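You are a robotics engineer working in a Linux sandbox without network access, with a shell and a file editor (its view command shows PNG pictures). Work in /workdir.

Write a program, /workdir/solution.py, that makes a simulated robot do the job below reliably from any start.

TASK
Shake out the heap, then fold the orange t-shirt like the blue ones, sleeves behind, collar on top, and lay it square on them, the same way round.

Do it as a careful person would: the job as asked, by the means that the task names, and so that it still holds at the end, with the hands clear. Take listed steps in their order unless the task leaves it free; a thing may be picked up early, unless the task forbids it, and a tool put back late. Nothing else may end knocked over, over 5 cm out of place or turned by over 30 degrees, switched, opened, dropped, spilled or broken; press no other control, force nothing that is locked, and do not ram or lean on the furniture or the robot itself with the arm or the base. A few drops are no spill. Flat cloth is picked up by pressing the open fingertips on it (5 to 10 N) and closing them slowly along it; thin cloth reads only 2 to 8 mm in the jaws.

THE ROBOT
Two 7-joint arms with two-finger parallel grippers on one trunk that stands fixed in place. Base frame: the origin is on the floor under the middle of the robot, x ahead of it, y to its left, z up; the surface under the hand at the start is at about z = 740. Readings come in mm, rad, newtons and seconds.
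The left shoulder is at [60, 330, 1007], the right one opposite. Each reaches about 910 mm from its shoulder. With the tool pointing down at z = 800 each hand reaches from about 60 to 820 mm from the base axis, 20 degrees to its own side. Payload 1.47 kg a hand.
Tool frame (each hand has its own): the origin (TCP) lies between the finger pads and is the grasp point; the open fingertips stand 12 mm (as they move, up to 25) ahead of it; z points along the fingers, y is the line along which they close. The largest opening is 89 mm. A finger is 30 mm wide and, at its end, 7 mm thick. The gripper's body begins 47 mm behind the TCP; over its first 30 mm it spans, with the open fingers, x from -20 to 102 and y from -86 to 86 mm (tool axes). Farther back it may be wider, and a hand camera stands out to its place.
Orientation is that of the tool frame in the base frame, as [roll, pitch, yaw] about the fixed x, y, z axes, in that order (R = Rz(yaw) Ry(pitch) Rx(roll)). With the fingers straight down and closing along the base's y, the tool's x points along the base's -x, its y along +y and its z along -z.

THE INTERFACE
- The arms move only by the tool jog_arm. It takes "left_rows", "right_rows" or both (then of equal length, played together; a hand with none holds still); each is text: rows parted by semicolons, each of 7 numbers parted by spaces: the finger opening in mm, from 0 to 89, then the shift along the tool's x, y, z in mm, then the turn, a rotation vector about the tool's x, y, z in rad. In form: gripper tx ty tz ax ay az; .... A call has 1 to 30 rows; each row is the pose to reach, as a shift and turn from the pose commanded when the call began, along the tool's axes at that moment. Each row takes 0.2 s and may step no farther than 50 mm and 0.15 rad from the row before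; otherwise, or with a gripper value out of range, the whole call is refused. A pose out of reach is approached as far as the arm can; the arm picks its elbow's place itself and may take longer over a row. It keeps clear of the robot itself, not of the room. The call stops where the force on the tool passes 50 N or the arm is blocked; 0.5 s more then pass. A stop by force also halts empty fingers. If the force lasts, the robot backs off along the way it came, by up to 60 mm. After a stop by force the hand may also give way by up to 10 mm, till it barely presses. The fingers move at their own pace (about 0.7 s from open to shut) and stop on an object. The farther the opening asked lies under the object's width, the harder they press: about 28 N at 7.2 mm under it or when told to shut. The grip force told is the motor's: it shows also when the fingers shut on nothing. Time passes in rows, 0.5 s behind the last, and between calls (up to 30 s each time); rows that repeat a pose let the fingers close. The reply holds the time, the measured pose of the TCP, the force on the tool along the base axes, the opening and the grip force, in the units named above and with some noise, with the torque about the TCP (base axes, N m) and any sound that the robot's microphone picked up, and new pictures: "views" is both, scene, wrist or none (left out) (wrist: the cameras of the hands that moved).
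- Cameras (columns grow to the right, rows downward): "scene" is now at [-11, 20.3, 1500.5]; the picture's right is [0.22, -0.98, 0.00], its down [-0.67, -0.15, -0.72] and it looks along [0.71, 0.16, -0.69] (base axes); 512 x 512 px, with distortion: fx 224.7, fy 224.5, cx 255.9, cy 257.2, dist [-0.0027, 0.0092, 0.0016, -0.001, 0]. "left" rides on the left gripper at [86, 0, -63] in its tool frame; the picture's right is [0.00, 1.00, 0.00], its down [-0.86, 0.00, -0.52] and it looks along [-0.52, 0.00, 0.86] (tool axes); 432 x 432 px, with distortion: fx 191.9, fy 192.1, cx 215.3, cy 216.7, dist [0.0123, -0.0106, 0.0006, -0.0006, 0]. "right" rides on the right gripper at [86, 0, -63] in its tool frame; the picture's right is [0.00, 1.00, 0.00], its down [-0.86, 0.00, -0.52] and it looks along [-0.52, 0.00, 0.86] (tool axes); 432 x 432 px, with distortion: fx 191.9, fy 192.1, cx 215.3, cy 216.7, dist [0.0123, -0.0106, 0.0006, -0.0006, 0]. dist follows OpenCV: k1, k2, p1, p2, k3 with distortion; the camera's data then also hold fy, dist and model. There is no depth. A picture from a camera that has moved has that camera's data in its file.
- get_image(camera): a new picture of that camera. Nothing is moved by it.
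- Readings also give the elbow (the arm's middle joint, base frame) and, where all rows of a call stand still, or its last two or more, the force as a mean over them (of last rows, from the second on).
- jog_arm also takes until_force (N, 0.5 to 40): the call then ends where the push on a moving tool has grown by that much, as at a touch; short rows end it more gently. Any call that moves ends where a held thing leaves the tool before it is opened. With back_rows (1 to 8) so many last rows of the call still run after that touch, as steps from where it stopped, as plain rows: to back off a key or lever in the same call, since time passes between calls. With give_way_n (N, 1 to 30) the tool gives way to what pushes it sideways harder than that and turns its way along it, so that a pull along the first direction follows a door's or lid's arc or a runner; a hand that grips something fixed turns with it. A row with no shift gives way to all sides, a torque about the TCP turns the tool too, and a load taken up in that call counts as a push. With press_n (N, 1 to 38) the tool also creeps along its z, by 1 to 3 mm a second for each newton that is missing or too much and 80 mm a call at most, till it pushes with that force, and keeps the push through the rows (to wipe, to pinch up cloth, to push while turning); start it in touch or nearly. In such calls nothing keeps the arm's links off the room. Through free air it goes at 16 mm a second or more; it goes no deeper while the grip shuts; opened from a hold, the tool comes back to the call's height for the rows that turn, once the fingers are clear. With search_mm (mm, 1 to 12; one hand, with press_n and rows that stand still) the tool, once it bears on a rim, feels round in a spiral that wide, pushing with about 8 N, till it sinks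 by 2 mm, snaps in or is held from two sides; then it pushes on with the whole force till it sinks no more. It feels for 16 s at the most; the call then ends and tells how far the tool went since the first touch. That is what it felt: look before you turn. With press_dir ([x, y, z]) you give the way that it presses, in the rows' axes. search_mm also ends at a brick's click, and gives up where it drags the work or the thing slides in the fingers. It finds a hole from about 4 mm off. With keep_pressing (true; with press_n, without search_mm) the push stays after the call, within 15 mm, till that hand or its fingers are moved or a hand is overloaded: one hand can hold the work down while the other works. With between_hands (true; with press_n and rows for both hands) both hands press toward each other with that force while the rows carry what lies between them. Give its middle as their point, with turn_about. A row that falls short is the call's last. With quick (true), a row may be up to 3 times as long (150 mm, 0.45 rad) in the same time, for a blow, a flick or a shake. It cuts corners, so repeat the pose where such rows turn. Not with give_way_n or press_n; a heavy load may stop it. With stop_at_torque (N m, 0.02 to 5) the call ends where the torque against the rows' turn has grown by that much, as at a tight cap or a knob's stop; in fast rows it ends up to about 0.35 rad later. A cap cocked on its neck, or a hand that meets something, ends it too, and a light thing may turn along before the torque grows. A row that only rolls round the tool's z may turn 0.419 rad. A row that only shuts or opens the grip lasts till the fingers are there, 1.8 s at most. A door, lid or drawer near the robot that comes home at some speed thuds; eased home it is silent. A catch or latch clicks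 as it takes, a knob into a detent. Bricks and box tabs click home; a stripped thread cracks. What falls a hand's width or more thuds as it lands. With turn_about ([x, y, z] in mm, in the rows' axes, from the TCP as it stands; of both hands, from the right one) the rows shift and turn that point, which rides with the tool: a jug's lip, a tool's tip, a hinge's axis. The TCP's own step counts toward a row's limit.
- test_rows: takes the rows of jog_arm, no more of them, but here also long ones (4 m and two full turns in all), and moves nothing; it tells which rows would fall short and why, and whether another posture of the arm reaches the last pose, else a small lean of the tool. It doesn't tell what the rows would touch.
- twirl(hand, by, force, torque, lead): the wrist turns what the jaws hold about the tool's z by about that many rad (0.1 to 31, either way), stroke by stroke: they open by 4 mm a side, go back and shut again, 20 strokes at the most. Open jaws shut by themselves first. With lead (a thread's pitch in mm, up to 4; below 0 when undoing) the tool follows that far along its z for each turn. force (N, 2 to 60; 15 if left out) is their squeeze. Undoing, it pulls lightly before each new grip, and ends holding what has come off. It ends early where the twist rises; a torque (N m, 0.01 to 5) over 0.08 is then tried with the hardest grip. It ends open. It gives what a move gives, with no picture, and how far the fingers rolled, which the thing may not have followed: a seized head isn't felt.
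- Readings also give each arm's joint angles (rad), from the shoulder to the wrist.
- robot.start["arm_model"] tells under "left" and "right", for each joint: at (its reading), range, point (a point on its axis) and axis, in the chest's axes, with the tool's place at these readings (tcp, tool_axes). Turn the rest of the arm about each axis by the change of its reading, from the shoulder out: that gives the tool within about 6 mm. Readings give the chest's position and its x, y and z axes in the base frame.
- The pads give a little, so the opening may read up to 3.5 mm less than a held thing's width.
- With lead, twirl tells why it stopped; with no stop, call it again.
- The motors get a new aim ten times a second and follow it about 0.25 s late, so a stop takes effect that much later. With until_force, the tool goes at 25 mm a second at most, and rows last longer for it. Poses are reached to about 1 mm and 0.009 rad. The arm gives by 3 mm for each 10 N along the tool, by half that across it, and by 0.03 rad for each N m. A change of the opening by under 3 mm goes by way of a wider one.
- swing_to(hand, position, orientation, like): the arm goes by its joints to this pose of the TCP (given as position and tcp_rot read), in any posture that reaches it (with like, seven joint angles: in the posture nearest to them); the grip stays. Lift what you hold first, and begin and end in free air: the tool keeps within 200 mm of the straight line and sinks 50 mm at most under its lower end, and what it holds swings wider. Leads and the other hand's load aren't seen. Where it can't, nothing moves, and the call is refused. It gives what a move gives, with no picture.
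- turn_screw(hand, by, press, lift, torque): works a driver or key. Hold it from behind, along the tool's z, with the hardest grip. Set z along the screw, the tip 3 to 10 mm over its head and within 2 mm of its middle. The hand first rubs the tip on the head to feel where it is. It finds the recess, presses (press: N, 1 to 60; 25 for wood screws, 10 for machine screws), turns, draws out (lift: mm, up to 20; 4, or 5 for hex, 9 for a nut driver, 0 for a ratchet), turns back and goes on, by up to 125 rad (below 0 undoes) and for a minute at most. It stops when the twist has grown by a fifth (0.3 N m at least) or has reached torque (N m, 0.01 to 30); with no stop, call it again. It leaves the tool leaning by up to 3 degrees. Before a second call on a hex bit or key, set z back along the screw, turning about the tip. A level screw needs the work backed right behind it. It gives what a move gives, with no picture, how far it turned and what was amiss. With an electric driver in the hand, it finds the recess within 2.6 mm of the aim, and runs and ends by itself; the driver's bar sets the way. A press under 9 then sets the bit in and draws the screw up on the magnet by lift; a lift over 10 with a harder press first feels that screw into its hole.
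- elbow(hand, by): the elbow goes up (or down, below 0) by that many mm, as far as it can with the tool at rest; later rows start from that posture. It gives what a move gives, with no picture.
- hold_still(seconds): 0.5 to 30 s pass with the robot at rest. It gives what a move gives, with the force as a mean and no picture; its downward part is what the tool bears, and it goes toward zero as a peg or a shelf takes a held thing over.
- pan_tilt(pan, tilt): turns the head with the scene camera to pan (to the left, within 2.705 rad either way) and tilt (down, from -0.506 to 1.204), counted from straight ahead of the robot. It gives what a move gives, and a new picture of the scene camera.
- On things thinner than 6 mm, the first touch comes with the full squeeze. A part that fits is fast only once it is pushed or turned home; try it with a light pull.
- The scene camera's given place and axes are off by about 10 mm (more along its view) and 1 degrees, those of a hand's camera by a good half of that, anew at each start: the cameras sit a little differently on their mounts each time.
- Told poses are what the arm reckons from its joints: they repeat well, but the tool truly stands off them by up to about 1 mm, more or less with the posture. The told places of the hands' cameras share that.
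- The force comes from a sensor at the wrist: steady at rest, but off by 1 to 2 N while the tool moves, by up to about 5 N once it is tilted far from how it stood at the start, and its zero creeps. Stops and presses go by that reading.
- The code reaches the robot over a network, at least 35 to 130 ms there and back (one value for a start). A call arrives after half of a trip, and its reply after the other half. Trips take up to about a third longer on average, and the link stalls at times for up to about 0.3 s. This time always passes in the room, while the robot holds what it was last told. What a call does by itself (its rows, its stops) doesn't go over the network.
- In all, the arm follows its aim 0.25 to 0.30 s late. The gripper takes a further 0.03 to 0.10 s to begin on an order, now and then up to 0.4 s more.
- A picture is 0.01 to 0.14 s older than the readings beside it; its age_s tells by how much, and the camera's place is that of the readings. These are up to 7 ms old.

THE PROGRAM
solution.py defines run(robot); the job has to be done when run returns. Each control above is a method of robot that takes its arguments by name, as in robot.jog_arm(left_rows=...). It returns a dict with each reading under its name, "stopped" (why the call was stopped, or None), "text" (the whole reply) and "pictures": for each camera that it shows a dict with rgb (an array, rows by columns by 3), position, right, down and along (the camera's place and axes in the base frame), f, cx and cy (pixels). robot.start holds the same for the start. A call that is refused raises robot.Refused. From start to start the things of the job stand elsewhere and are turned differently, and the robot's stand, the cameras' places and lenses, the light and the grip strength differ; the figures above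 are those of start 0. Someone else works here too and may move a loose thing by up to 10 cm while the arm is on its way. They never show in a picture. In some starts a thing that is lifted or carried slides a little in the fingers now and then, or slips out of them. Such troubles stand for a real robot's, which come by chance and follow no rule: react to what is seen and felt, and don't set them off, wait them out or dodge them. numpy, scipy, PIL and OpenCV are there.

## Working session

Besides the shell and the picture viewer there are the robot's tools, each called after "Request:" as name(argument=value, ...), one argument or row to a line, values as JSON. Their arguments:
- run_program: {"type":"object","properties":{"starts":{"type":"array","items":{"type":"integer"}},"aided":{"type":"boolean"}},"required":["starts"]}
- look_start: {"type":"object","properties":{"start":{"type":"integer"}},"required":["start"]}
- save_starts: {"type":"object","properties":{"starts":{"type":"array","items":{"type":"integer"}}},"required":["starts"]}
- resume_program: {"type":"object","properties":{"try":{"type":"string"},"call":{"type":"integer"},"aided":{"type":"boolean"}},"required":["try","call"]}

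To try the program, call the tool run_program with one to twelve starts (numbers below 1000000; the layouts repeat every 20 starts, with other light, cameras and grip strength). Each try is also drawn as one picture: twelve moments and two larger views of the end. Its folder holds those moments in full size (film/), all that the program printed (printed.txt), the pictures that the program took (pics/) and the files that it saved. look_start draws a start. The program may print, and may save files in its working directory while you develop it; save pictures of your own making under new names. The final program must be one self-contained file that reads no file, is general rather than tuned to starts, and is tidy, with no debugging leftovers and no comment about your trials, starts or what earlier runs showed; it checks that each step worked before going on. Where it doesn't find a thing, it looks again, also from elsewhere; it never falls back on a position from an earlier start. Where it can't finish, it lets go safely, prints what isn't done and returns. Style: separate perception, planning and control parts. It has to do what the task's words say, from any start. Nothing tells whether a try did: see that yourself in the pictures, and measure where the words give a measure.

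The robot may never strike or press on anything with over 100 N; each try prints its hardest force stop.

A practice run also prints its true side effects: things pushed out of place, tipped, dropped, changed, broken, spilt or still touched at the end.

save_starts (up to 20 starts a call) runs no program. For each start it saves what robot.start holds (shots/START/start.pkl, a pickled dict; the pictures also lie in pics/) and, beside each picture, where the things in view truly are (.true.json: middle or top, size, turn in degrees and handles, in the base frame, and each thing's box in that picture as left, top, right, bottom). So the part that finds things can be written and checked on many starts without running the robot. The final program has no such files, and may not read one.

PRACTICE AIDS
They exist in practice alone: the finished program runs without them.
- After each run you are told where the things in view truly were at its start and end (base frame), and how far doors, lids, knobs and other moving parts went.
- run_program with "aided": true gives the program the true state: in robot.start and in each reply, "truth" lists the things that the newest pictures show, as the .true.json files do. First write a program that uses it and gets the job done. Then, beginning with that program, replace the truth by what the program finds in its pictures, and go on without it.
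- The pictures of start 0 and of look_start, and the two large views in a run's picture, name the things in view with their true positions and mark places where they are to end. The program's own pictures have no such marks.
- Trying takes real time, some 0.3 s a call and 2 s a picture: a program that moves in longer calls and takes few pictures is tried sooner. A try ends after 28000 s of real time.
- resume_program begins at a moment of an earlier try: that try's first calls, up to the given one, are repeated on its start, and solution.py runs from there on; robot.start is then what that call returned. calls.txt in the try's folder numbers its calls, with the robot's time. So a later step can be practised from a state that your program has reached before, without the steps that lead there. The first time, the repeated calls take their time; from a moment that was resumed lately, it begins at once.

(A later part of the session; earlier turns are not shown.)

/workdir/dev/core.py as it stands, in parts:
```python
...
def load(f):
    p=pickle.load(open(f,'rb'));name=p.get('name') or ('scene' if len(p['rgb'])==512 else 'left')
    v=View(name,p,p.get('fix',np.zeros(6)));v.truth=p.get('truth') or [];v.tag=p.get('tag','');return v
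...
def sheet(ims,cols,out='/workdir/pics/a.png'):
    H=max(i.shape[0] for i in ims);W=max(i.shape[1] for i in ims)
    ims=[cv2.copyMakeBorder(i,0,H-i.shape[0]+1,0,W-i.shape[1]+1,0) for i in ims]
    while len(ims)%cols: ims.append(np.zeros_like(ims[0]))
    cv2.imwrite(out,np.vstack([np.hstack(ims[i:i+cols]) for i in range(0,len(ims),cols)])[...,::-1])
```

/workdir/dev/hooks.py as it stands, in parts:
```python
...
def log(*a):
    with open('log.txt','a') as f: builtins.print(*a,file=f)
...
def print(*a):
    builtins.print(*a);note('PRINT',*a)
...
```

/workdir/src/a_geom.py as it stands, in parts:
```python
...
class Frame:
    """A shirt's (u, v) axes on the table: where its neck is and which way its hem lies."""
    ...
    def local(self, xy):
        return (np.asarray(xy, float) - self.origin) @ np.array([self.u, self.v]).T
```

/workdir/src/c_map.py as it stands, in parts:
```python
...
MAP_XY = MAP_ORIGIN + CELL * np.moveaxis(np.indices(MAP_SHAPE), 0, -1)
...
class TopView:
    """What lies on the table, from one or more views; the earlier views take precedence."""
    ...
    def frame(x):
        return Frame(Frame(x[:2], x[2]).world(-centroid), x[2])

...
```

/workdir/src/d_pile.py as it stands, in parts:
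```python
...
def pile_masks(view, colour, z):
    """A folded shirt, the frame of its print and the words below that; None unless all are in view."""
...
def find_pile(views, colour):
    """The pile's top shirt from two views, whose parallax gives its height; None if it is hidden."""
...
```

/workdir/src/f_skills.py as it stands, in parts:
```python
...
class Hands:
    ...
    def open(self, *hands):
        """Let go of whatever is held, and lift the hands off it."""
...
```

```bash
cd /workdir/dev; python3 lays.py ../runs/053_*; grep -n "pic " ../runs/053_start216/log.txt | tail -12; sed -n '/^176 pic/,/^200 pic/p' ../runs/053_start216/log.txt | cut -c1-330; cat core.py | head -70
```

```text
053_200/146 pk 229 prot 12 -1 notch   1   4 half-widths sh 109 108 mid  99 103 fold 102 100 fill 0.880 top 811 pu   3 6.9/6.9(-0.1) 5.9/6.3 6.3/6.3
053_201/215 pk 216 prot -3  1 notch  -2  -0 half-widths sh  89  91 mid  91  92 fold  90  95 fill 0.910 top 818 pu   3 6.8/7.6(0.4) 6.5/7.2 6.5/7.6
053_203/152 pk 222 prot  4  4 notch   1  -0 half-widths sh 106 110 mid 107 106 fold  98 100 fill 0.856 top 814 pu   3 7.1/6.9(0.2) 6.9/6.9 7.1/7.1
053_203/302 pk 218 prot  5  3 notch  -1  10 half-widths sh  98  97 mid 103 101 fold 101 102 fill 0.876 top 809 pu -12 7.1/7.1(0.1) 6.9/7.1 7.1/7.1
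053_207/151 pk 214 prot  9  1 notch  -1   1 half-widths sh  92  86 mid  88  89 fold  91  92 fill 0.903 top 819 pu  10 6.7/7.2(0.1) 6.0/6.7 6.5/7.2
053_207/325 pk 214 prot  2 -0 notch   4   1 half-widths sh 107  97 mid 109 107 fold 108  98 fill 0.893 top 807 pu  26 6.5/4.3(-0.1) 6.0/4.1 6.0/4.1
053_210/301 pk 212 prot  7  9 notch  -1   6 half-widths sh  98  97 mid  96  98 fold  98  96 fill 0.901 top 813 pu  17 6.8/6.8(0.3) 6.0/6.8 6.5/6.8
053_213/203 pk 214 prot  3  2 notch   2   1 half-widths sh  92  88 mid  92  89 fold  92  94 fill 0.905 top 817 pu  13 7.2/6.8(-0.1) 6.8/6.5 6.8/6.8
053_214/198 pk 228 prot -3  9 notch  -6  11 half-widths sh 107 109 mid 101 108 fold  98 107 fill 0.858 top 813 pu   8 6.7/7.2(0.2) 6.0/6.7 6.5/7.2
053_215/165 pk 214 prot  8  9 notch  -4   6 half-widths sh 101 103 mid 103  99 fold  93  98 fill 0.873 top 814 pu  -9 7.8/8.1(0.8) 6.5/8.1 6.8/8.4
053_216/200 pk 224 prot  7  2 notch   2   2 half-widths sh 105 107 mid 109 108 fold 105 105 fill 0.898 top 806 pu -20 8.2/9.0(-0.0) 7.4/8.2 8.2/8.2
053_218/288 pk 233 prot -1  3 notch  18   9 half-widths sh  96  94 mid 101  95 fold 104 105 fill 0.826 top 812 pu   6 9.2/7.1(0.2) 8.8/6.7 9.2/7.1
053_222/161 pk 213 prot  6  4 notch   1   8 half-widths sh  97  98 mid  95 100 fold 101  97 fill 0.893 top 818 pu   6 7.5/7.5(0.6) 7.2/7.5 7.2/7.5
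192:170 pic right look/measure_pile/bring_pile_within_reach [[409.0, 169.0, 755.0], [422.0, 17.0, 755.0], [475.0, 93.0, 751.0], [521.0, 78.0, 757.0]] [410.0, 85.0, 742.0] 0.28
195:173 pic right look/measure_pile/bring_pile_within_reach [[409.0, 169.0, 755.0], [422.0, 17.0, 755.0], [475.0, 93.0, 751.0], [521.0, 78.0, 757.0]] [410.0, 85.0, 742.0] 0.28
200:176 pic left look/look_at_folds/stack [[409.0, 169.0, 755.0], [422.0, 17.0, 755.0], [475.0, 93.0, 751.0], [521.0, 78.0, 757.0]] [410.0, 85.0, 742.0] 0.28
204:179 pic right pinch_once/pinch/pick_up [[409.0, 169.0, 755.0], [422.0, 17.0, 755.0], [475.0, 93.0, 751.0], [521.0, 78.0, 757.0]] [410.0, 85.0, 742.0] 0.28
210:185 pic left pinch_once/pinch/pick_up [[410.0, 168.0, 755.0], [424.0, 15.0, 755.0], [476.0, 91.0, 753.0], [519.0, 77.0, 757.0]] [411.0, 84.0, 742.0] 0.27
214:189 pic left pick_up/stack/run [[382.0, 112.0, 844.0], [402.0, 38.0, 838.0], [398.0, 98.0, 907.0], [421.0, 80.0, 935.0]] [431.0, 86.0, 819.0] 0.08
220:195 pic scene spot/measure_pile/stack [[636.0, -294.0, 787.0], [663.0, -381.0, 792.0], [572.0, -331.0, 783.0], [502.0, -298.0, 782.0]] [667.0, -329.0, 787.0] 0.28
222:197 pic right look/measure_pile/stack [[636.0, -294.0, 787.0], [663.0, -381.0, 792.0], [572.0, -331.0, 783.0], [502.0, -298.0, 782.0]] [667.0, -329.0, 787.0] 0.28
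225:200 pic right look/measure_pile/stack [[636.0, -294.0, 787.0], [663.0, -381.0, 792.0], [572.0, -331.0, 783.0], [502.0, -298.0, 782.0]] [667.0, -329.0, 787.0] 0.28
238:208 pic scene spot/measure_pile/turn_pile_back [[639.0, -364.0, 787.0], [632.0, -456.0, 792.0], [567.0, -376.0, 783.0], [513.0, -318.0, 782.0]] [655.0, -409.0, 787.0] 0.28
240:210 pic right look/measure_pile/turn_pile_back [[639.0, -364.0, 787.0], [632.0, -456.0, 792.0], [567.0, -376.0, 783.0], [513.0, -318.0, 782.0]] [655.0, -409.0, 787.0] 0.28
243:213 pic right look/measure_pile/turn_pile_back [[639.0, -364.0, 787.0], [632.0, -456.0, 792.0], [567.0, -376.0, 783.0], [513.0, -318.0, 782.0]] [655.0, -409.0, 787.0] 0.28
176 pic left look/look_at_folds/stack [[409.0, 169.0, 755.0], [422.0, 17.0, 755.0], [475.0, 93.0, 751.0], [521.0, 78.0, 757.0]] [410.0, 85.0, 742.0] 0.28
NOTE find_packet [400.5  88.8] 0.04 223.642 259.211 0.92
177 [1547s sim 287.8] park/pick_up/pick_up l:[399, 397, 1048] w39.8 F[-0.5, 0.4, 0.3] j[-0.3 -0.4  0.1  2.2  0.   1.4 -0.2]
178 [1550s sim 290.7] reach/pinch_once/pinch r:[652, 21, 804] w60.5 F[-0.2, -1.1, -0.1] j[0.4 1.  0.2 0.9 0.  1.3 2. ]
179 pic right pinch_once/pinch/pick_up [[409.0, 169.0, 755.0], [422.0, 17.0, 755.0], [475.0, 93.0, 751.0], [521.0, 78.0, 757.0]] [410.0, 85.0, 742.0] 0.28
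180 [1558s sim 292.1] pinch_once/pinch/pick_up r:[641, 21, 749] w60.5 F[-0.6, -0.9, 0.5] j[0.4 1.1 0.2 0.9 0.  1.2 2. ]
181 [1587s sim 294.4] pinch_once/pinch/pick_up r:[613, 20, 748] w10.1 F[1.6, -0.5, 5.9] j[0.4 1.1 0.2 0.9 0.  1.4 2. ]
182 [1610s sim 296.1] reach/pick_up/pick_up r:[613, 20, 754] w9.4 F[-0.8, -1.8, 8.6] j[0.1 0.8 0.4 1.6 0.3 0.6 1.7]
183 [1639s sim 298.7] pick_up/pick_up/stack l:[652, 250, 898] w49.5 F[-0.1, -0.5, -0.4] j[-0.   0.5  0.2  1.5 -0.1  1.1 -1.3]
184 [1663s sim 301.1] reach/pinch_once/pinch l:[646, 179, 804] w59.7 F[-0.5, -0.5, 0.1] j[ 0.1  1.   0.2  0.9 -0.1  1.6 -1.2]
185 pic left pinch_once/pinch/pick_up [[410.0, 168.0, 755.0], [424.0, 15.0, 755.0], [476.0, 91.0, 753.0], [519.0, 77.0, 757.0]] [411.0, 84.0, 742.0] 0.27
186 [1680s sim 302.5] pinch_once/pinch/pick_up l:[634, 180, 748] w59.7 F[-0.3, -0.6, 0.4] j[ 0.1  1.   0.2  1.1 -0.1  1.4 -1.2]
187 [1707s sim 304.7] pinch_once/pinch/pick_up l:[606, 177, 749] w8.6 F[1.5, -0.6, 6.1] j[ 0.1  0.9  0.3  1.3 -0.1  1.3 -1.2]
188 [1754s sim 308.3] reach/pick_up/pick_up l:[426, 172, 1037] w8.2 F[0.3, -0.6, -0.4] j[-0.2 -0.4  0.4  2.1  0.4  1.3 -1.5] r:[432, 10, 1035] w9.0 F[-0.5, -0.7, -0.3] j[ 0.3 -0.1  0.3  1.9  0.2  1.2  2.1]
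189 pic left pick_up/stack/run [[382.0, 112.0, 844.0], [402.0, 38.0, 838.0], [398.0, 98.0, 907.0], [421.0, 80.0, 935.0]] [431.0, 86.0, 819.0] 0.08
190 [1813s sim 314.1] reach/lay_on_pile/stack l:[723, -235, 995] w7.4 F[1.4, -0.8, -0.7] j[ 0.6  1.   0.3  0.8 -0.9  0.6 -0.2] r:[737, -395, 991] w8.2 F[-0.7, -0.1, -0.3] j[-0.1  0.3 -0.1  1.7  0.7  0.7  0.8]
191 [1864s sim 317.9] reach/lay_on_pile/stack l:[464, -260, 801] w8.2 F[2.1, -0.6, 2.5] j[ 0.6  0.8  0.5  1.5 -0.8  0.7  0. ] r:[479, -421, 800] w8.2 F[0.9, 0.0, 2.3] j[-0.1  0.  -0.2  2.5  0.7  0.6  0.5]
192 [1895s sim 320.0] lay_on_pile/stack/run l:[400, -266, 793] w24.2 F[0.1, -0.3, 0.1] j[ 0.5  0.9  0.7  1.5 -0.6  0.8 -0.1] r:[414, -427, 791] w24.2 F[-0.4, -0.7, 0.1] j[-0.2  0.  -0.2  2.5  0.3  0.8  0.8]
193 [1910s sim 322.4] open/lay_on_pile/stack l:[400, -267, 898] w40.2 F[0.3, -0.2, 0.3] j[ 0.5  0.7  0.8  1.4 -0.5  1.  -0.2] r:[415, -427, 895] w40.2 F[-0.6, -0.5, -0.1] j[-0.2 -0.2 -0.2  2.4  0.2  1.1  1. ]
194 [1912s sim 324.2] park/spot/measure_pile l:[399, 399, 1049] w40.2 F[-0.2, 0.2, 0.2] j[-0.6 -0.5  0.3  2.2  0.1  1.4 -0.3] r:[399, -401, 1046] w40.2 F[-0.6, -0.5, 0.2] j[ 0.1 -0.5 -0.2  2.2 -0.1  1.4 -0.1]
195 pic scene spot/measure_pile/stack [[636.0, -294.0, 787.0], [663.0, -381.0, 792.0], [572.0, -331.0, 783.0], [502.0, -298.0, 782.0]] [667.0, -329.0, 787.0] 0.28
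196 [1914s sim 325.8] look/measure_pile/stack r:[465, -425, 1063] w88.9 F[0.1, -0.6, 0.1] j[ 0.  -0.5 -0.3  2.3 -0.1  1.  -0.2]
197 pic right look/measure_pile/stack [[636.0, -294.0, 787.0], [663.0, -381.0, 792.0], [572.0, -331.0, 783.0], [502.0, -298.0, 782.0]] [667.0, -329.0, 787.0] 0.28
198 [1916s sim 326.7] park/look/measure_pile r:[399, -401, 1045] w39.8 F[-0.4, 0.0, 0.0] j[ 0.  -0.5 -0.2  2.2 -0.1  1.4 -0.1]
199 [1917s sim 327.7] look/measure_pile/stack r:[463, -245, 1063] w88.5 F[-0.2, -0.6, -0.2] j[ 0.1 -0.5  0.1  2.3 -0.   1.   0.2]
200 pic right look/measure_pile/stack [[636.0, -294.0, 787.0], [663.0, -381.0, 792.0], [572.0, -331.0, 783.0], [502.0, -298.0, 782.0]] [667.0, -329.0, 787.0] 0.28
import glob,pickle,sys,os
exec(''.join(open(f).read() for f in sorted(glob.glob('/workdir/src/*.py'))))
np.set_printoptions(suppress=True,precision=1,linewidth=200)
def load(f):
    p=pickle.load(open(f,'rb'));name=p.get('name') or ('scene' if len(p['rgb'])==512 else 'left')
    v=View(name,p,p.get('fix',np.zeros(6)));v.truth=p.get('truth') or [];v.tag=p.get('tag','');return v
class Canvas:
    def __init__(s,v,box,scale,z=744,label=''):
        s.box,s.s=box,scale;x0,x1,y0,y1=box
        X,Y=np.meshgrid(np.arange(x1,x0,-scale),np.arange(y1,y0,-scale),indexing='ij')
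        uv=v.project(np.dstack([X,Y,X*0+z])).astype(np.float32)
        s.im=cv2.remap(v.rgb,uv[...,0],uv[...,1],cv2.INTER_CUBIC)
        for x in range(0,1200,100):
            r=int((x1-x)/scale);cv2.line(s.im,(0,r),(6,r),(255,255,0));cv2.putText(s.im,str(x),(8,r+4),0,0.35,(255,255,0))
        for y in range(-800,800,100):
            c=int((y1-y)/scale);cv2.line(s.im,(c,0),(c,6),(255,255,0));cv2.putText(s.im,str(y),(c-12,18),0,0.35,(255,255,0))
        cv2.putText(s.im,label,(40,s.im.shape[0]-6),0,0.42,(255,255,255))
    def px(s,P): P=np.atleast_2d(P);return np.c_[(s.box[3]-P[:,1])/s.s,(s.box[1]-P[:,0])/s.s].round().astype(np.int32)
    def poly(s,P,c=(255,255,255)):
        if len(P): cv2.polylines(s.im,[s.px(P)],True,c,1)
    def dot(s,p,t='',c=(0,255,255)):
        q=tuple(int(a) for a in s.px(np.asarray(p)[:2])[0]);cv2.circle(s.im,q,2,c,-1);cv2.putText(s.im,t,(q[0]+4,q[1]),0,0.4,c)
    def truth(s,v):
        for t in v.truth:
            if 'orange' in t['name']:
                for q,n in zip(t['own_corners']+[t['neck']],['h','h','c','c','n']): s.dot(q,n)
def sheet(ims,cols,out='/workdir/pics/a.png'):
    H=max(i.shape[0] for i in ims);W=max(i.shape[1] for i in ims)
    ims=[cv2.copyMakeBorder(i,0,H-i.shape[0]+1,0,W-i.shape[1]+1,0) for i in ims]
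    while len(ims)%cols: ims.append(np.zeros_like(ims[0]))
    cv2.imwrite(out,np.vstack([np.hstack(ims[i:i+cols]) for i in range(0,len(ims),cols)])[...,::-1])
```

```bash
cd /workdir/dev; cat > hang2.py <<'E'
from core import *
import re
ims=[]
for r in sys.argv[1:]:
    for l in open(r+'/log.txt'):
        m=re.match(r'(\d+) pic left pick_up/stack',l)
        if m:
            v=load(f'{r}/{int(m[1]):03d}_left.pkl');im=v.rgb.copy()
            cv2.putText(im,r[-3:]+'/'+m[1],(4,14),0,0.5,(255,255,0));ims.append(im)
sheet(ims,5)
E
python3 hang2.py ../runs/053_*; ls ../runs/053_start216/film; cat ../runs/053_start216/calls.txt | sed -n 186,196p | cut -c1-200
```

```text
00_0s.png
01_10s.png
02_32s.png
03_65s.png
04_97s.png
05_120s.png
06_148s.png
07_202s.png
08_247s.png
09_294s.png
10_324s.png
11_351s.png
186 302.5 s jog_arm
187 304.7 s jog_arm
188 308.3 s jog_arm
189 308.4 s get_image
190 314.1 s jog_arm
191 317.9 s jog_arm
192 320.0 s jog_arm
193 322.4 s jog_arm
194 324.2 s jog_arm
195 324.4 s get_image
196 325.8 s jog_arm
```

View /workdir/pics/a.png

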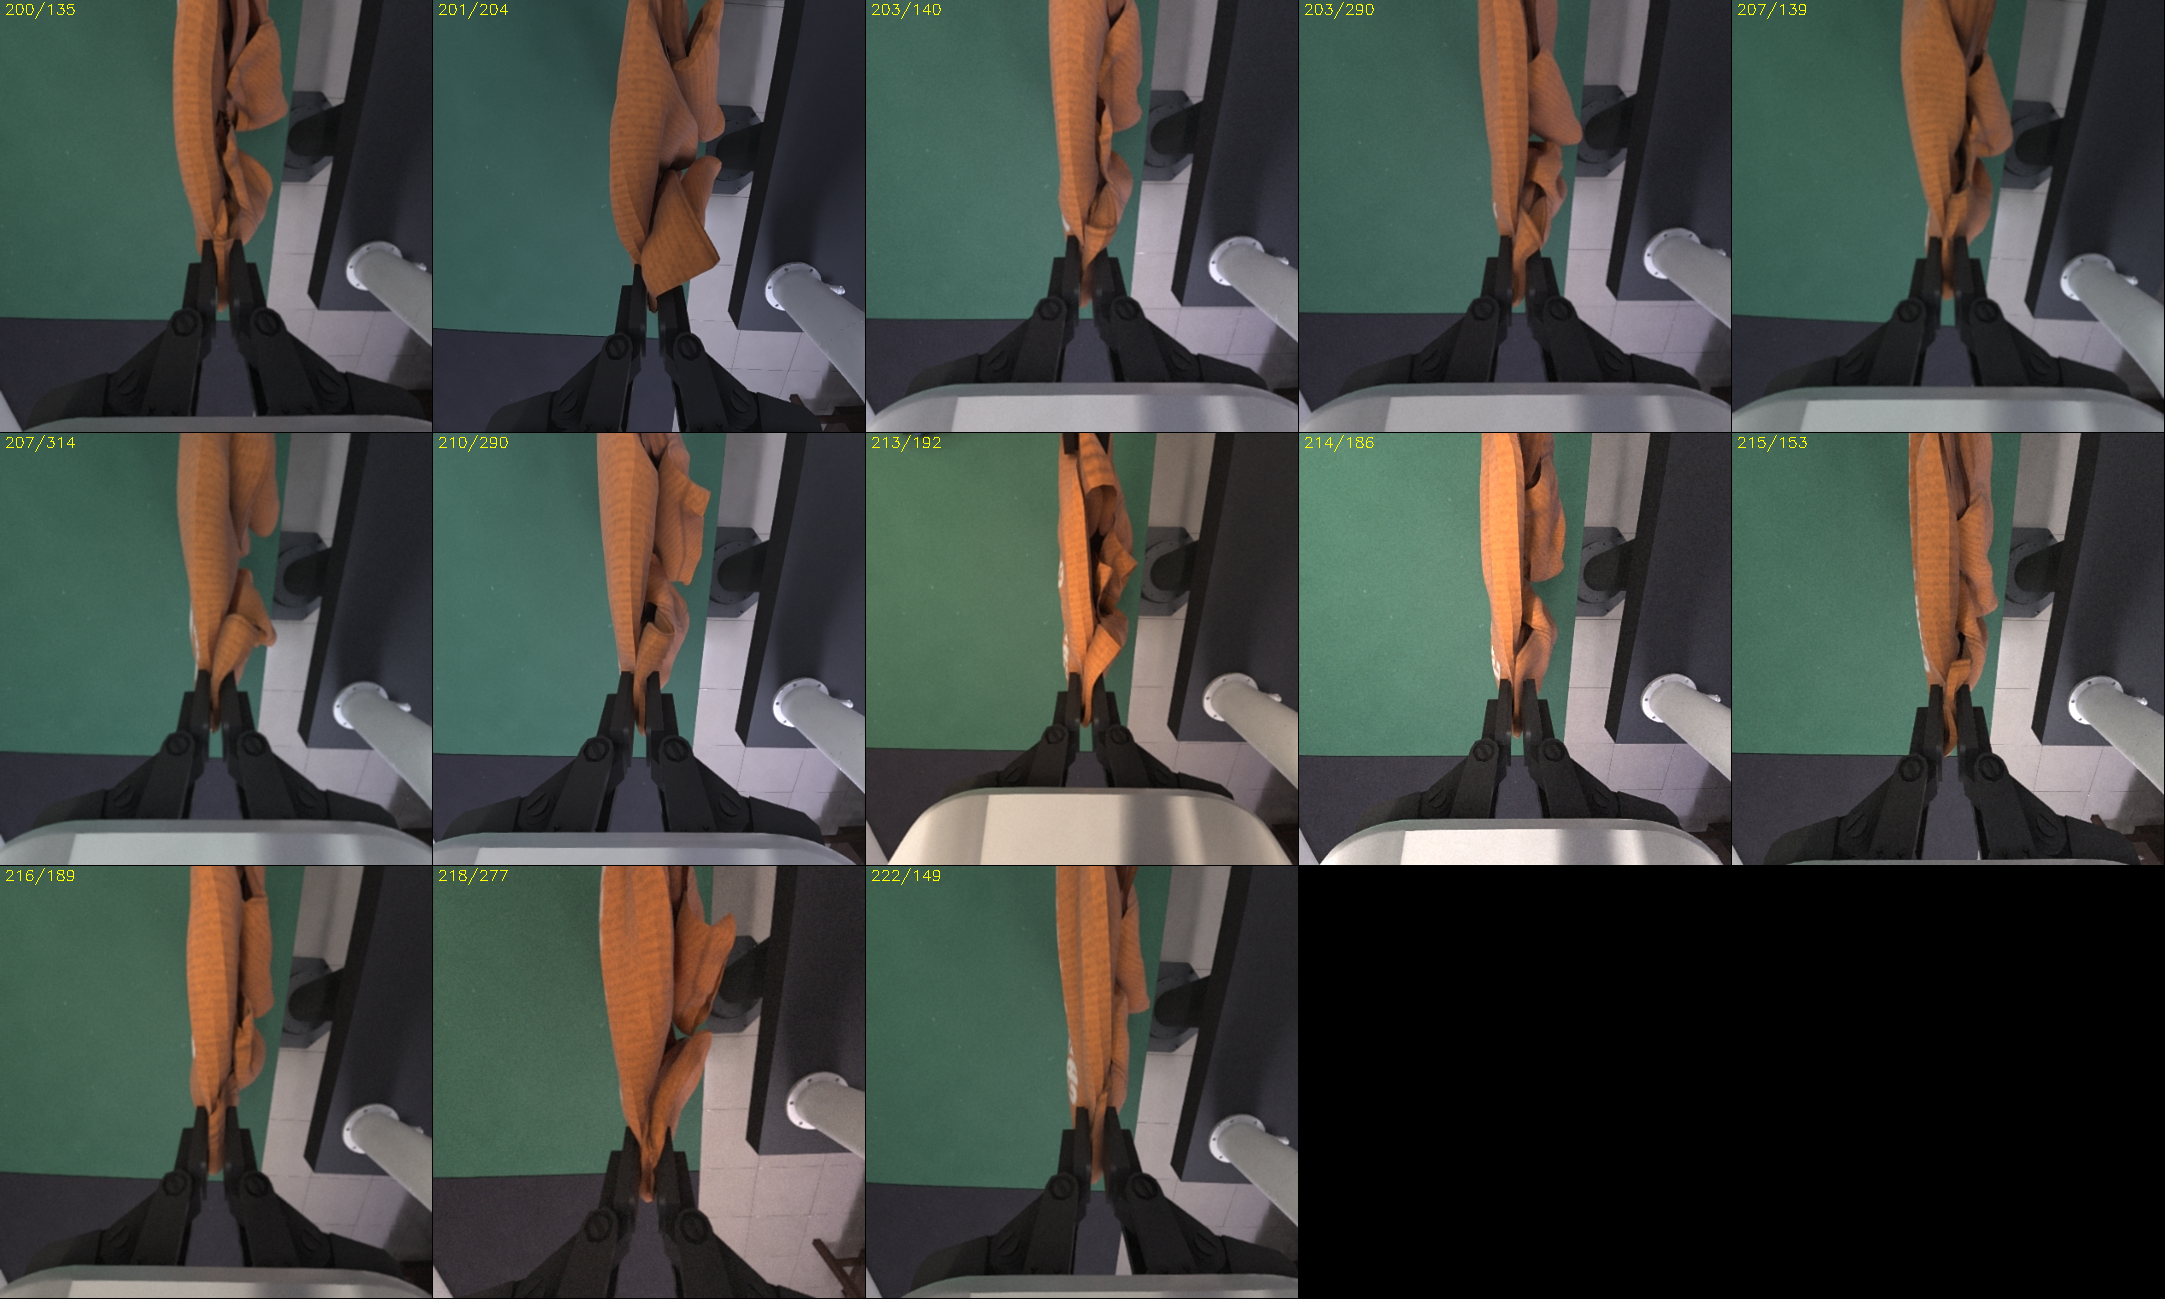

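```bash
cd /workdir/dev; cat > widths.py <<'E'
from core import *
import re
for r in sys.argv[1:]:
    last=[]
    for l in open(r+'/log.txt'):
        m=re.match(r'(\d+) pic (\w+)',l)
        if m: last.append(f'{r}/{int(m[1]):03d}_{m[2]}.pkl')
        if l.startswith('NOTE find_fault'):
            vs=[load(f) for f in last[-2:]]
            p=find_pile(vs,is_orange)
            out=[]
            for z in (788,800):
                e=[]
                for v in vs:
                    sh=pile_masks(v,is_orange,z)[0];u,w=p.frame.local(MAP_XY[sh]).T
                    e.append((u.min()-1,u.max()+1,w.min()-1,w.max()+1))
                out.append(np.array(e))
            cams=[p.frame.local(v.position[:2]) for v in vs]
            print(last[-1][8:-10],'w %.0f l %.0f top %.0f'%(p.width,p.length,p.top),'cams',np.round(cams).tolist(),'\n   788',out[0].round().tolist(),'\n   800',out[1].round().tolist())
E
python3 widths.py ../runs/053_*; grep -n "class Frame" -A22 ../src/a_geom.py; grep -n "def bounding_box" -A16 ../src/*.py
```

```text
053_start200/146 w 219 l 244 top 811 cams [[-70.0, -65.0], [95.0, 10.0]] 
   788 [[-112.0, 115.0, -125.0, 130.0], [-116.0, 113.0, -126.0, 131.0]] 
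   800 [[-110.0, 110.0, -123.0, 124.0], [-109.0, 113.0, -122.0, 127.0]]
053_start201/215 w 190 l 230 top 818 cams [[-77.0, -55.0], [93.0, 1.0]] 
   788 [[-102.0, 102.0, -122.0, 124.0], [-104.0, 102.0, -121.0, 125.0]] 
   800 [[-102.0, 97.0, -120.0, 119.0], [-97.0, 102.0, -117.0, 121.0]]
053_start203/152 w 223 l 240 top 814 cams [[-68.0, -64.0], [95.0, 13.0]] 
   788 [[-117.0, 118.0, -123.0, 129.0], [-119.0, 115.0, -126.0, 130.0]] 
   800 [[-115.0, 112.0, -121.0, 124.0], [-113.0, 114.0, -122.0, 126.0]]
053_start203/302 w 207 l 249 top 809 cams [[-62.0, -73.0], [96.0, 13.0]] 
   788 [[-105.0, 107.0, -128.0, 131.0], [-108.0, 106.0, -128.0, 131.0]] 
   800 [[-104.0, 103.0, -126.0, 125.0], [-101.0, 106.0, -124.0, 127.0]]
053_start207/151 w 185 l 238 top 819 cams [[-98.0, -45.0], [81.0, -18.0]] 
   788 [[-98.0, 102.0, -123.0, 131.0], [-101.0, 98.0, -124.0, 130.0]] 
   800 [[-98.0, 96.0, -121.0, 126.0], [-95.0, 98.0, -121.0, 127.0]]
053_start207/325 w 220 l 245 top 807 cams [[-88.0, -53.0], [88.0, -14.0]] 
   788 [[-127.0, 113.0, -124.0, 126.0], [-114.0, 113.0, -125.0, 127.0]] 
   800 [[-126.0, 107.0, -122.0, 120.0], [-108.0, 113.0, -121.0, 123.0]]
053_start210/301 w 198 l 243 top 813 cams [[-89.0, -53.0], [86.0, -10.0]] 
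   788 [[-104.0, 105.0, -127.0, 129.0], [-107.0, 104.0, -125.0, 129.0]] 
   800 [[-103.0, 100.0, -125.0, 123.0], [-101.0, 104.0, -122.0, 124.0]]
053_start213/203 w 188 l 240 top 817 cams [[-85.0, -60.0], [88.0, -9.0]] 
   788 [[-100.0, 103.0, -125.0, 131.0], [-103.0, 99.0, -125.0, 131.0]] 
   800 [[-99.0, 97.0, -123.0, 124.0], [-97.0, 98.0, -122.0, 126.0]]
053_start214/198 w 219 l 248 top 813 cams [[-86.0, -62.0], [81.0, 4.0]] 
   788 [[-117.0, 116.0, -127.0, 133.0], [-115.0, 116.0, -129.0, 132.0]] 
   800 [[-115.0, 110.0, -125.0, 128.0], [-110.0, 115.0, -124.0, 127.0]]
053_start215/165 w 208 l 248 top 814 cams [[-80.0, -58.0], [86.0, 11.0]] 
   788 [[-108.0, 110.0, -127.0, 134.0], [-110.0, 108.0, -130.0, 131.0]] 
   800 [[-106.0, 105.0, -125.0, 129.0], [-105.0, 107.0, -126.0, 127.0]]
053_start216/200 w 218 l 249 top 806 cams [[-88.0, -55.0], [90.0, -24.0]] 
   788 [[-110.0, 112.0, -127.0, 128.0], [-113.0, 111.0, -127.0, 129.0]] 
   800 [[-110.0, 106.0, -124.0, 122.0], [-107.0, 110.0, -124.0, 124.0]]
053_start218/288 w 211 l 260 top 812 cams [[-104.0, -11.0], [68.0, -65.0]] 
   788 [[-109.0, 115.0, -134.0, 138.0], [-111.0, 108.0, -136.0, 139.0]] 
   800 [[-109.0, 108.0, -131.0, 133.0], [-105.0, 107.0, -133.0, 132.0]]
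053_start222/161 w 203 l 244 top 818 cams [[-75.0, -69.0], [85.0, 10.0]] 
   788 [[-106.0, 110.0, -127.0, 133.0], [-110.0, 105.0, -129.0, 132.0]] 
   800 [[-105.0, 104.0, -126.0, 127.0], [-104.0, 104.0, -125.0, 129.0]]
49:class Frame:
50-    """A shirt's (u, v) axes on the table: where its neck is and which way its hem lies."""
51-
52-    def __init__(self, origin, angle):
53-        self.origin, self.angle = np.asarray(origin, float), angle
54-        self.v = direction(angle)
55-        self.u = perp(self.v)
56-
57-    def world(self, uv):
58-        return self.origin + np.asarray(uv, float) @ np.array([self.u, self.v])
59-
60-    def local(self, xy):
61-        return (np.asarray(xy, float) - self.origin) @ np.array([self.u, self.v]).T
62-
63-
../src/d_lie.py:135:def bounding_box(points, angle):
../src/d_lie.py-136-    """The middle, angle and size of the tightest rectangle whose v axis is near `angle`."""
../src/d_lie.py-137-    def extent(turn, spare):
../src/d_lie.py-138-        return np.percentile(Frame((0, 0), turn).local(points), [spare, 100 - spare], axis=0)
../src/d_lie.py-139-
../src/d_lie.py-140-    angle = min(angle + np.arange(-0.3, 0.3, 0.01), key=lambda turn: np.diff(extent(turn, 1), axis=0).prod())
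../src/d_lie.py-141-    low, high = extent(angle, 0.05)
../src/d_lie.py-142-    return Frame((0, 0), angle).world((low + high) / 2), angle, high - low + CELL
../src/d_lie.py-143-
../src/d_lie.py-144-
../src/d_lie.py-145-def find_packet(top, angle):
../src/d_lie.py-146-    middle, angle, (width, length) = bounding_box(top.points, angle)
../src/d_lie.py-147-    return Packet(Frame(middle - direction(angle) * length / 2, angle), width, length, top.area / (width * length))
../src/d_lie.py-148-
../src/d_lie.py-149-
```

```bash
cd /workdir/dev; cat ../src/d_lie.py | sed -n 85,135p; cat > shifts.py <<'E'
from core import *
import re
for r in sys.argv[1:]:
    fr=None
    for l in open(r+'/log.txt'):
        m=re.match(r'NOTE find_half_folded \[(.*?)\] (\S+)',l)
        if m: fr=Frame([float(a) for a in m[1].split()],float(m[2]));print(r[-3:]);k=0
        m=re.match(r'(\d+) pic (\w+) (\S+)',l)
        if m and fr is not None and ('fold' in m[3]):
            v=load(f'{r}/{int(m[1]):03d}_{m[2]}.pkl');t=[t for t in v.truth if 'orange' in t['name']]
            if not t: continue
            t=t[0];n=fr.local(t['neck'][:2]);s=''
            if 'look_at_folds' in m[3]:
                top=TopView([v],756);u,w=fr.local(top.points).T
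                s='left '+' '.join('%4.0f'%(u[abs(w-k)<5].max()) for k in (40,80,120,160,200,235) if (abs(w-k)<5).any())+'   right '+' '.join('%4.0f'%(-u[abs(w-k)<5].min()) for k in (40,80,120,160,200,235) if (abs(w-k)<5).any())
            print('   %s %-28s neck %4.0f %4.0f '%(m[1],m[3][:28],*n),'h',np.round(fr.local(np.array(t['own_corners'])[:,:2])).astype(int).tolist(),s)
        if l.startswith('NOTE find_crease'): print('       ',l[5:].strip())
        if l.startswith('NOTE find_packet'): fr=None
E
python3 shifts.py ../runs/053_* | cut -c1-220
```

```text
def shows_print(top):
    return np.count_nonzero(top.print) * CELL ** 2 > 700


def find_neck(top, frame):
    """The point between both tips of the collar, which are sought near where `frame` has them."""
    return np.mean([top.extreme(0.1 * side * frame.u - frame.v, frame.world((side * NECK[0], 0)), 35)
                    for side in (1, -1)], 0)


def shoulder_drop(top, frame):
    """How far below the neck the cloth begins on the lower of the two shoulders."""
    u, v = frame.local(top.points).T
    return max(v[abs(u - shoulder) < 5].min(initial=1000) for shoulder in (-115, 115))


def find_laid_out(top, hem):
    """The frame of the shirt that trails from the middle of its raised hem, and how well it fits."""
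    frame, score = fit_outline(top.cloth, SHIRT, [0], MAP_XY[..., 0] < hem[0] - 120)
    neck = find_neck(top, frame)
    return Frame(neck, heading(hem - neck)), score


def find_half_folded(top, frame):
    """The frame of the shirt that is folded in half, square to its fold, and its length."""
    border = frame.local(top.outline)
    fold = border[(abs(border[:, 0]) < 130) & (border[:, 1] > 170)]
    if len(fold) < 50:
        return frame, 0
    frame = Frame(frame.origin, frame.angle - np.arctan(np.polyfit(*fold.T, 1)[0]))
    u, v = frame.local(top.points).T
    neck, end = np.percentile(v[abs(u) < 100], [0.1, 99.5])
    middle = np.percentile(u[v > end - 40], [0.5, 99.5]).mean()
    return Frame(frame.world((middle, neck)), frame.angle), end - neck


def find_crease(top, frame, side):
    """How far from the middle line a turned-over side ends, or None if that is hidden."""
    u, v = frame.local(top.outline).T
    edge = top.outline[(abs(v - 95) < 35) & (abs(side * u - 130) < 50)]
    beyond = np.round((edge + side * frame.u * 12 - MAP_ORIGIN) / CELL).astype(int)
    edge = edge[is_green(top.rgb)[tuple(beyond.T)]]
    return side * frame.local(edge)[:, 0].mean() if len(edge) > 10 else None


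Packet = namedtuple('Packet', 'frame width length fill')
Packet.__doc__ = 'A folded shirt: `frame` is at the middle of its collar edge, with v towards its fold.'


def bounding_box(points, angle):
200
   80 pinch_once/pinch/fold_side   neck   -3    5  h [[164, 21], [-146, 25], [-145, 74], [233, 105]] 
   84 fold_side/fold/run           neck   -3    4  h [[46, 24], [-146, 25], [-145, 74], [-4, 100]] 
        find_crease 113.124
   90 look/look_at_folds/fold      neck   -3    4  h [[43, 23], [-146, 25], [-145, 74], [-36, 109]] left   96   98   93   90   89   89   right  172  200  189  178  173  171
        find_crease 95.412
   92 pinch_once/pinch/fold_side   neck   -3    4  h [[43, 23], [-146, 25], [-145, 74], [-36, 109]] 
   96 fold_side/fold/run           neck   -3    4  h [[43, 23], [-68, 27], [-22, 81], [-36, 109]] 
        find_crease None
   122 look/look_at_folds/stack     neck   -3    4  h [[43, 23], [-82, 25], [-23, 80], [-37, 109]] left   98  100   95   94   93   91   right  124  123  121  118  119  115
201
   162 pinch_once/pinch/fold_side   neck    5    9  h [[159, 7], [-148, 15], [-159, 101], [189, 130]] 
   166 fold_side/fold/run           neck    5    9  h [[61, 8], [-149, 13], [-159, 101], [40, 120]] 
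        find_crease 99.465
   172 look/look_at_folds/fold      neck    5    9  h [[61, 8], [-149, 13], [-159, 101], [32, 127]] left  100   99   99   98   97   93   right  173  202  201  197  180  150
        find_crease 99.978
   174 pinch_once/pinch/fold_side   neck    5    9  h [[61, 8], [-149, 13], [-159, 101], [32, 127]] 
   178 fold_side/fold/run           neck    5    9  h [[61, 8], [-60, 10], [-67, 101], [32, 126]] 
        find_crease 101.081
   191 look/look_at_folds/stack     neck    5    9  h [[61, 8], [-63, 10], [-75, 103], [32, 128]] left  100  101  101  100   97   95   right  107  110  110  109  110  108
203
   97 pinch_once/pinch/fold_side   neck    0    3  h [[182, 28], [-143, 21], [-177, 74], [255, 108]] 
   101 fold_side/fold/run           neck    0    2  h [[54, 32], [-143, 21], [-177, 74], [-29, 102]] 
        find_crease 106.315
   107 look/look_at_folds/fold      neck    0    2  h [[54, 32], [-143, 21], [-177, 74], [-42, 106]] left   97   96   97   98   98   97   right  156  208  199  184  171  169
        find_crease 97.345
   109 pinch_once/pinch/fold_side   neck    0    2  h [[54, 32], [-143, 21], [-177, 74], [-42, 106]] 
   113 fold_side/fold/run           neck   -1    3  h [[54, 32], [-89, 30], [-16, 76], [-41, 106]] 
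        find_crease 105.208
   127 look/look_at_folds/stack     neck    0    2  h [[54, 32], [-94, 29], [-11, 74], [-42, 107]] left   97   96   97   98  100   97   right  115  116  113  114  111  109
203
   248 pinch_once/pinch/fold_side   neck   -8    8  h [[179, 18], [-160, 25], [-163, 76], [185, 80]] 
   252 fold_side/fold/run           neck   -8    8  h [[79, 17], [-160, 25], [-162, 76], [-9, 101]] 
        find_crease 108.561
   258 look/look_at_folds/fold      neck   -9    8  h [[71, 17], [-160, 25], [-162, 76], [-16, 100]] left   99  100  101  100   96   97   right  173  210  203  195  178  177
        find_crease 101.534
   260 pinch_once/pinch/fold_side   neck   -9    8  h [[71, 17], [-160, 25], [-162, 76], [-16, 100]] 
   264 fold_side/fold/run           neck   -8    6  h [[71, 17], [-78, 25], [-27, 79], [-16, 100]] 
        find_crease 105.819
   277 look/look_at_folds/stack     neck   -7    5  h [[71, 18], [-75, 22], [-19, 80], [3, 90]] left  103  104  105  104  103  101   right  109  110  107  107  104  103
207
   97 pinch_once/pinch/fold_side   neck    2    8  h [[175, 16], [-167, 20], [-189, 91], [244, 99]] 
   101 fold_side/fold/run           neck    2    8  h [[79, 14], [-167, 20], [-189, 91], [-16, 100]] 
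        find_crease 107.903
   107 look/look_at_folds/fold      neck    2    8  h [[77, 13], [-167, 20], [-189, 91], [-50, 107]] left  101  101  100  102   98   97   right  170  207  207  190  170  171
        find_crease 101.544
   109 pinch_once/pinch/fold_side   neck    2    8  h [[77, 13], [-167, 20], [-189, 91], [-50, 107]] 
   113 fold_side/fold/run           neck    2    8  h [[77, 13], [-60, 20], [-24, 90], [-50, 107]] 
        find_crease 110.721
   126 look/look_at_folds/stack     neck    2    8  h [[77, 13], [-52, 22], [8, 93], [-50, 105]] left  100   99  100  100   98   97   right  110  109  107  104  102   99
207
   272 pinch_once/pinch/fold_side   neck   -2   19  h [[149, 12], [-150, 9], [-142, 100], [179, 100]] 
   276 fold_side/fold/run           neck   -1   20  h [[79, 4], [-150, 9], [-142, 100], [40, 102]] 
        find_crease 95.764
   282 look/look_at_folds/fold      neck   -1   20  h [[83, 3], [-149, 9], [-142, 100], [40, 104]] left   98   99   97   98   96   95   right  160  198  195  191  182  171
        find_crease 99.247
   284 pinch_once/pinch/fold_side   neck   -1   20  h [[83, 3], [-149, 9], [-142, 100], [40, 104]] 
   288 fold_side/fold/run           neck   -1   20  h [[83, 3], [-70, 30], [-79, 96], [40, 104]] 
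        find_crease 102.112
   301 look/look_at_folds/stack     neck   -1   20  h [[83, 3], [-71, 30], [-82, 95], [42, 102]] left   98   97   97   96   94   93   right  108  111  111  109  106  108
210
   236 pinch_once/pinch/fold_side   neck    6    6  h [[167, 17], [-175, 23], [-235, 117], [170, 80]] 
   240 fold_side/fold/run           neck    6    6  h [[70, 42], [-175, 23], [-235, 117], [50, 88]] 
        find_crease 115.313
   246 look/look_at_folds/fold      neck    7    6  h [[29, 38], [-175, 23], [-235, 117], [6, 93]] left   98  100   97   95   92   91   right  179  196  240  209  178  171
        find_crease 98.638
   248 pinch_once/pinch/fold_side   neck    7    6  h [[29, 38], [-175, 23], [-235, 117], [6, 93]] 
   252 fold_side/fold/run           neck    7    6  h [[29, 38], [-69, 33], [7, 122], [6, 93]] 
        find_crease 99.907
   276 look/look_at_folds/stack     neck    7    6  h [[30, 37], [-72, 33], [19, 125], [6, 93]] left  100  102   99   97   96   91   right  101  104  106  109  108  110
213
   137 pinch_once/pinch/fold_side   neck    2    9  h [[162, 19], [-167, 23], [-229, 103], [238, 110]] 
   141 fold_side/fold/run           neck    2    9  h [[86, 16], [-167, 23], [-229, 103], [-14, 101]] 
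        find_crease 112.874
   147 look/look_at_folds/fold      neck    1    8  h [[77, 16], [-167, 23], [-229, 103], [-58, 103]] left   96   99   98   94   91   88   right  174  183  234  206  179  180
        find_crease 100.195
   149 pinch_once/pinch/fold_side   neck    1    8  h [[77, 16], [-167, 23], [-229, 103], [-58, 103]] 
   153 fold_side/fold/run           neck    1    8  h [[77, 16], [-76, 23], [-6, 106], [-56, 104]] 
        find_crease 106.585
   179 look/look_at_folds/stack     neck    1    8  h [[78, 16], [-77, 23], [23, 107], [-48, 103]] left  100  103  104  100   95   92   right  100  101  105  104  103  102
214
   133 pinch_once/pinch/fold_side   neck    4    5  h [[176, 26], [-162, 20], [-155, 77], [203, 80]] 
   137 fold_side/fold/run           neck    4    3  h [[65, 25], [-162, 20], [-155, 77], [-10, 97]] 
        find_crease 119.01
   143 look/look_at_folds/fold      neck    3    1  h [[50, 19], [-162, 20], [-155, 77], [-54, 98]] left   95   96   95   94   89   84   right  165  198  185  174  169  158
        find_crease 96.908
   145 pinch_once/pinch/fold_side   neck    3    1  h [[50, 19], [-162, 20], [-155, 77], [-54, 98]] 
   149 fold_side/fold/run           neck    2    2  h [[50, 19], [-76, 26], [-38, 79], [-54, 98]] 
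        find_crease 107.812
   173 look/look_at_folds/stack     neck    3    2  h [[55, 23], [-74, 26], [-13, 85], [-36, 99]] left  109  108  107  104  101   98   right  115  114  113  110  111  110
215
   100 pinch_once/pinch/fold_side   neck    0    6  h [[175, 23], [-163, 22], [-181, 92], [203, 82]] 
   104 fold_side/fold/run           neck    0    6  h [[87, 20], [-163, 22], [-181, 92], [2, 87]] 
        find_crease 108.702
   110 look/look_at_folds/fold      neck    0    6  h [[85, 19], [-163, 22], [-181, 92], [-35, 94]] left  103  104  104  102   99   95   right  163  199  211  196  169  167
        find_crease 104.419
   112 pinch_once/pinch/fold_side   neck    0    6  h [[85, 19], [-163, 22], [-181, 92], [-35, 94]] 
   116 fold_side/fold/run           neck    0    7  h [[84, 18], [-55, 23], [-10, 98], [-33, 94]] 
        find_crease 110.437
   140 look/look_at_folds/stack     neck    0    7  h [[85, 19], [-49, 24], [43, 99], [-17, 92]] left  105  107  106  106  103   99   right  101  101  100   98   98   95
216
   136 pinch_once/pinch/fold_side   neck    4   10  h [[167, 14], [-164, 21], [-166, 69], [252, 116]] 
   140 fold_side/fold/run           neck    4   10  h [[87, 12], [-164, 21], [-166, 69], [-27, 112]] 
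        find_crease 100.521
   146 look/look_at_folds/fold      neck    4   10  h [[88, 13], [-164, 21], [-166, 69], [-16, 118]] left  112  110  110  115  113  114   right  177  209  202  185  179  180
        find_crease 110.399
   148 pinch_once/pinch/fold_side   neck    4   10  h [[88, 13], [-164, 21], [-166, 69], [-16, 118]] 
   152 fold_side/fold/run           neck    4   10  h [[88, 13], [-67, 20], [-7, 76], [-17, 118]] 
        find_crease 107.94
   176 look/look_at_folds/stack     neck    4   10  h [[88, 13], [-65, 19], [9, 75], [-8, 121]] left  114  112  114  117  117  116   right  103  102  102  100   99   99
218
   224 pinch_once/pinch/fold_side   neck   21   21  h [[188, 49], [-124, 4], [-211, 106], [132, 113]] 
   228 fold_side/fold/run           neck   21   21  h [[83, 5], [-124, 4], [-211, 106], [91, 115]] 
        find_crease 103.86
   234 look/look_at_folds/fold      neck   21   20  h [[82, 5], [-124, 4], [-211, 106], [85, 114]] left  101   96   99   98   99   93   right  165  216  220  203  172  119
        find_crease 97.861
   236 pinch_once/pinch/fold_side   neck   21   20  h [[82, 5], [-124, 4], [-211, 106], [85, 114]] 
   240 fold_side/fold/run           neck   21   20  h [[82, 5], [-90, 10], [-15, 106], [85, 114]] 
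        find_crease 106.004
   264 look/look_at_folds/stack     neck   21   20  h [[83, 6], [-88, 11], [12, 106], [107, 114]] left  113  110  121  115  109  103   right  107  109  110  107  106  105
222
   96 pinch_once/pinch/fold_side   neck    9    2  h [[175, 25], [-152, 31], [-171, 67], [199, 99]] 
   100 fold_side/fold/run           neck    9    3  h [[72, 23], [-152, 31], [-171, 67], [-2, 99]] 
        find_crease 113.024
   106 look/look_at_folds/fold      neck    8    2  h [[71, 21], [-152, 31], [-170, 67], [-42, 104]] left  100  102  101  100  100   95   right  165  210  196  180  173  177
        find_crease 102.79
   108 pinch_once/pinch/fold_side   neck    8    2  h [[71, 21], [-152, 31], [-170, 67], [-42, 104]] 
   112 fold_side/fold/run           neck    8    3  h [[71, 21], [-70, 36], [-17, 76], [-44, 106]] 
        find_crease 109.386
   136 look/look_at_folds/stack     neck    8    3  h [[71, 20], [-63, 35], [0, 74], [-36, 111]] left  104  105  105  102  102   99   right  103  103  104  103  101  104
```

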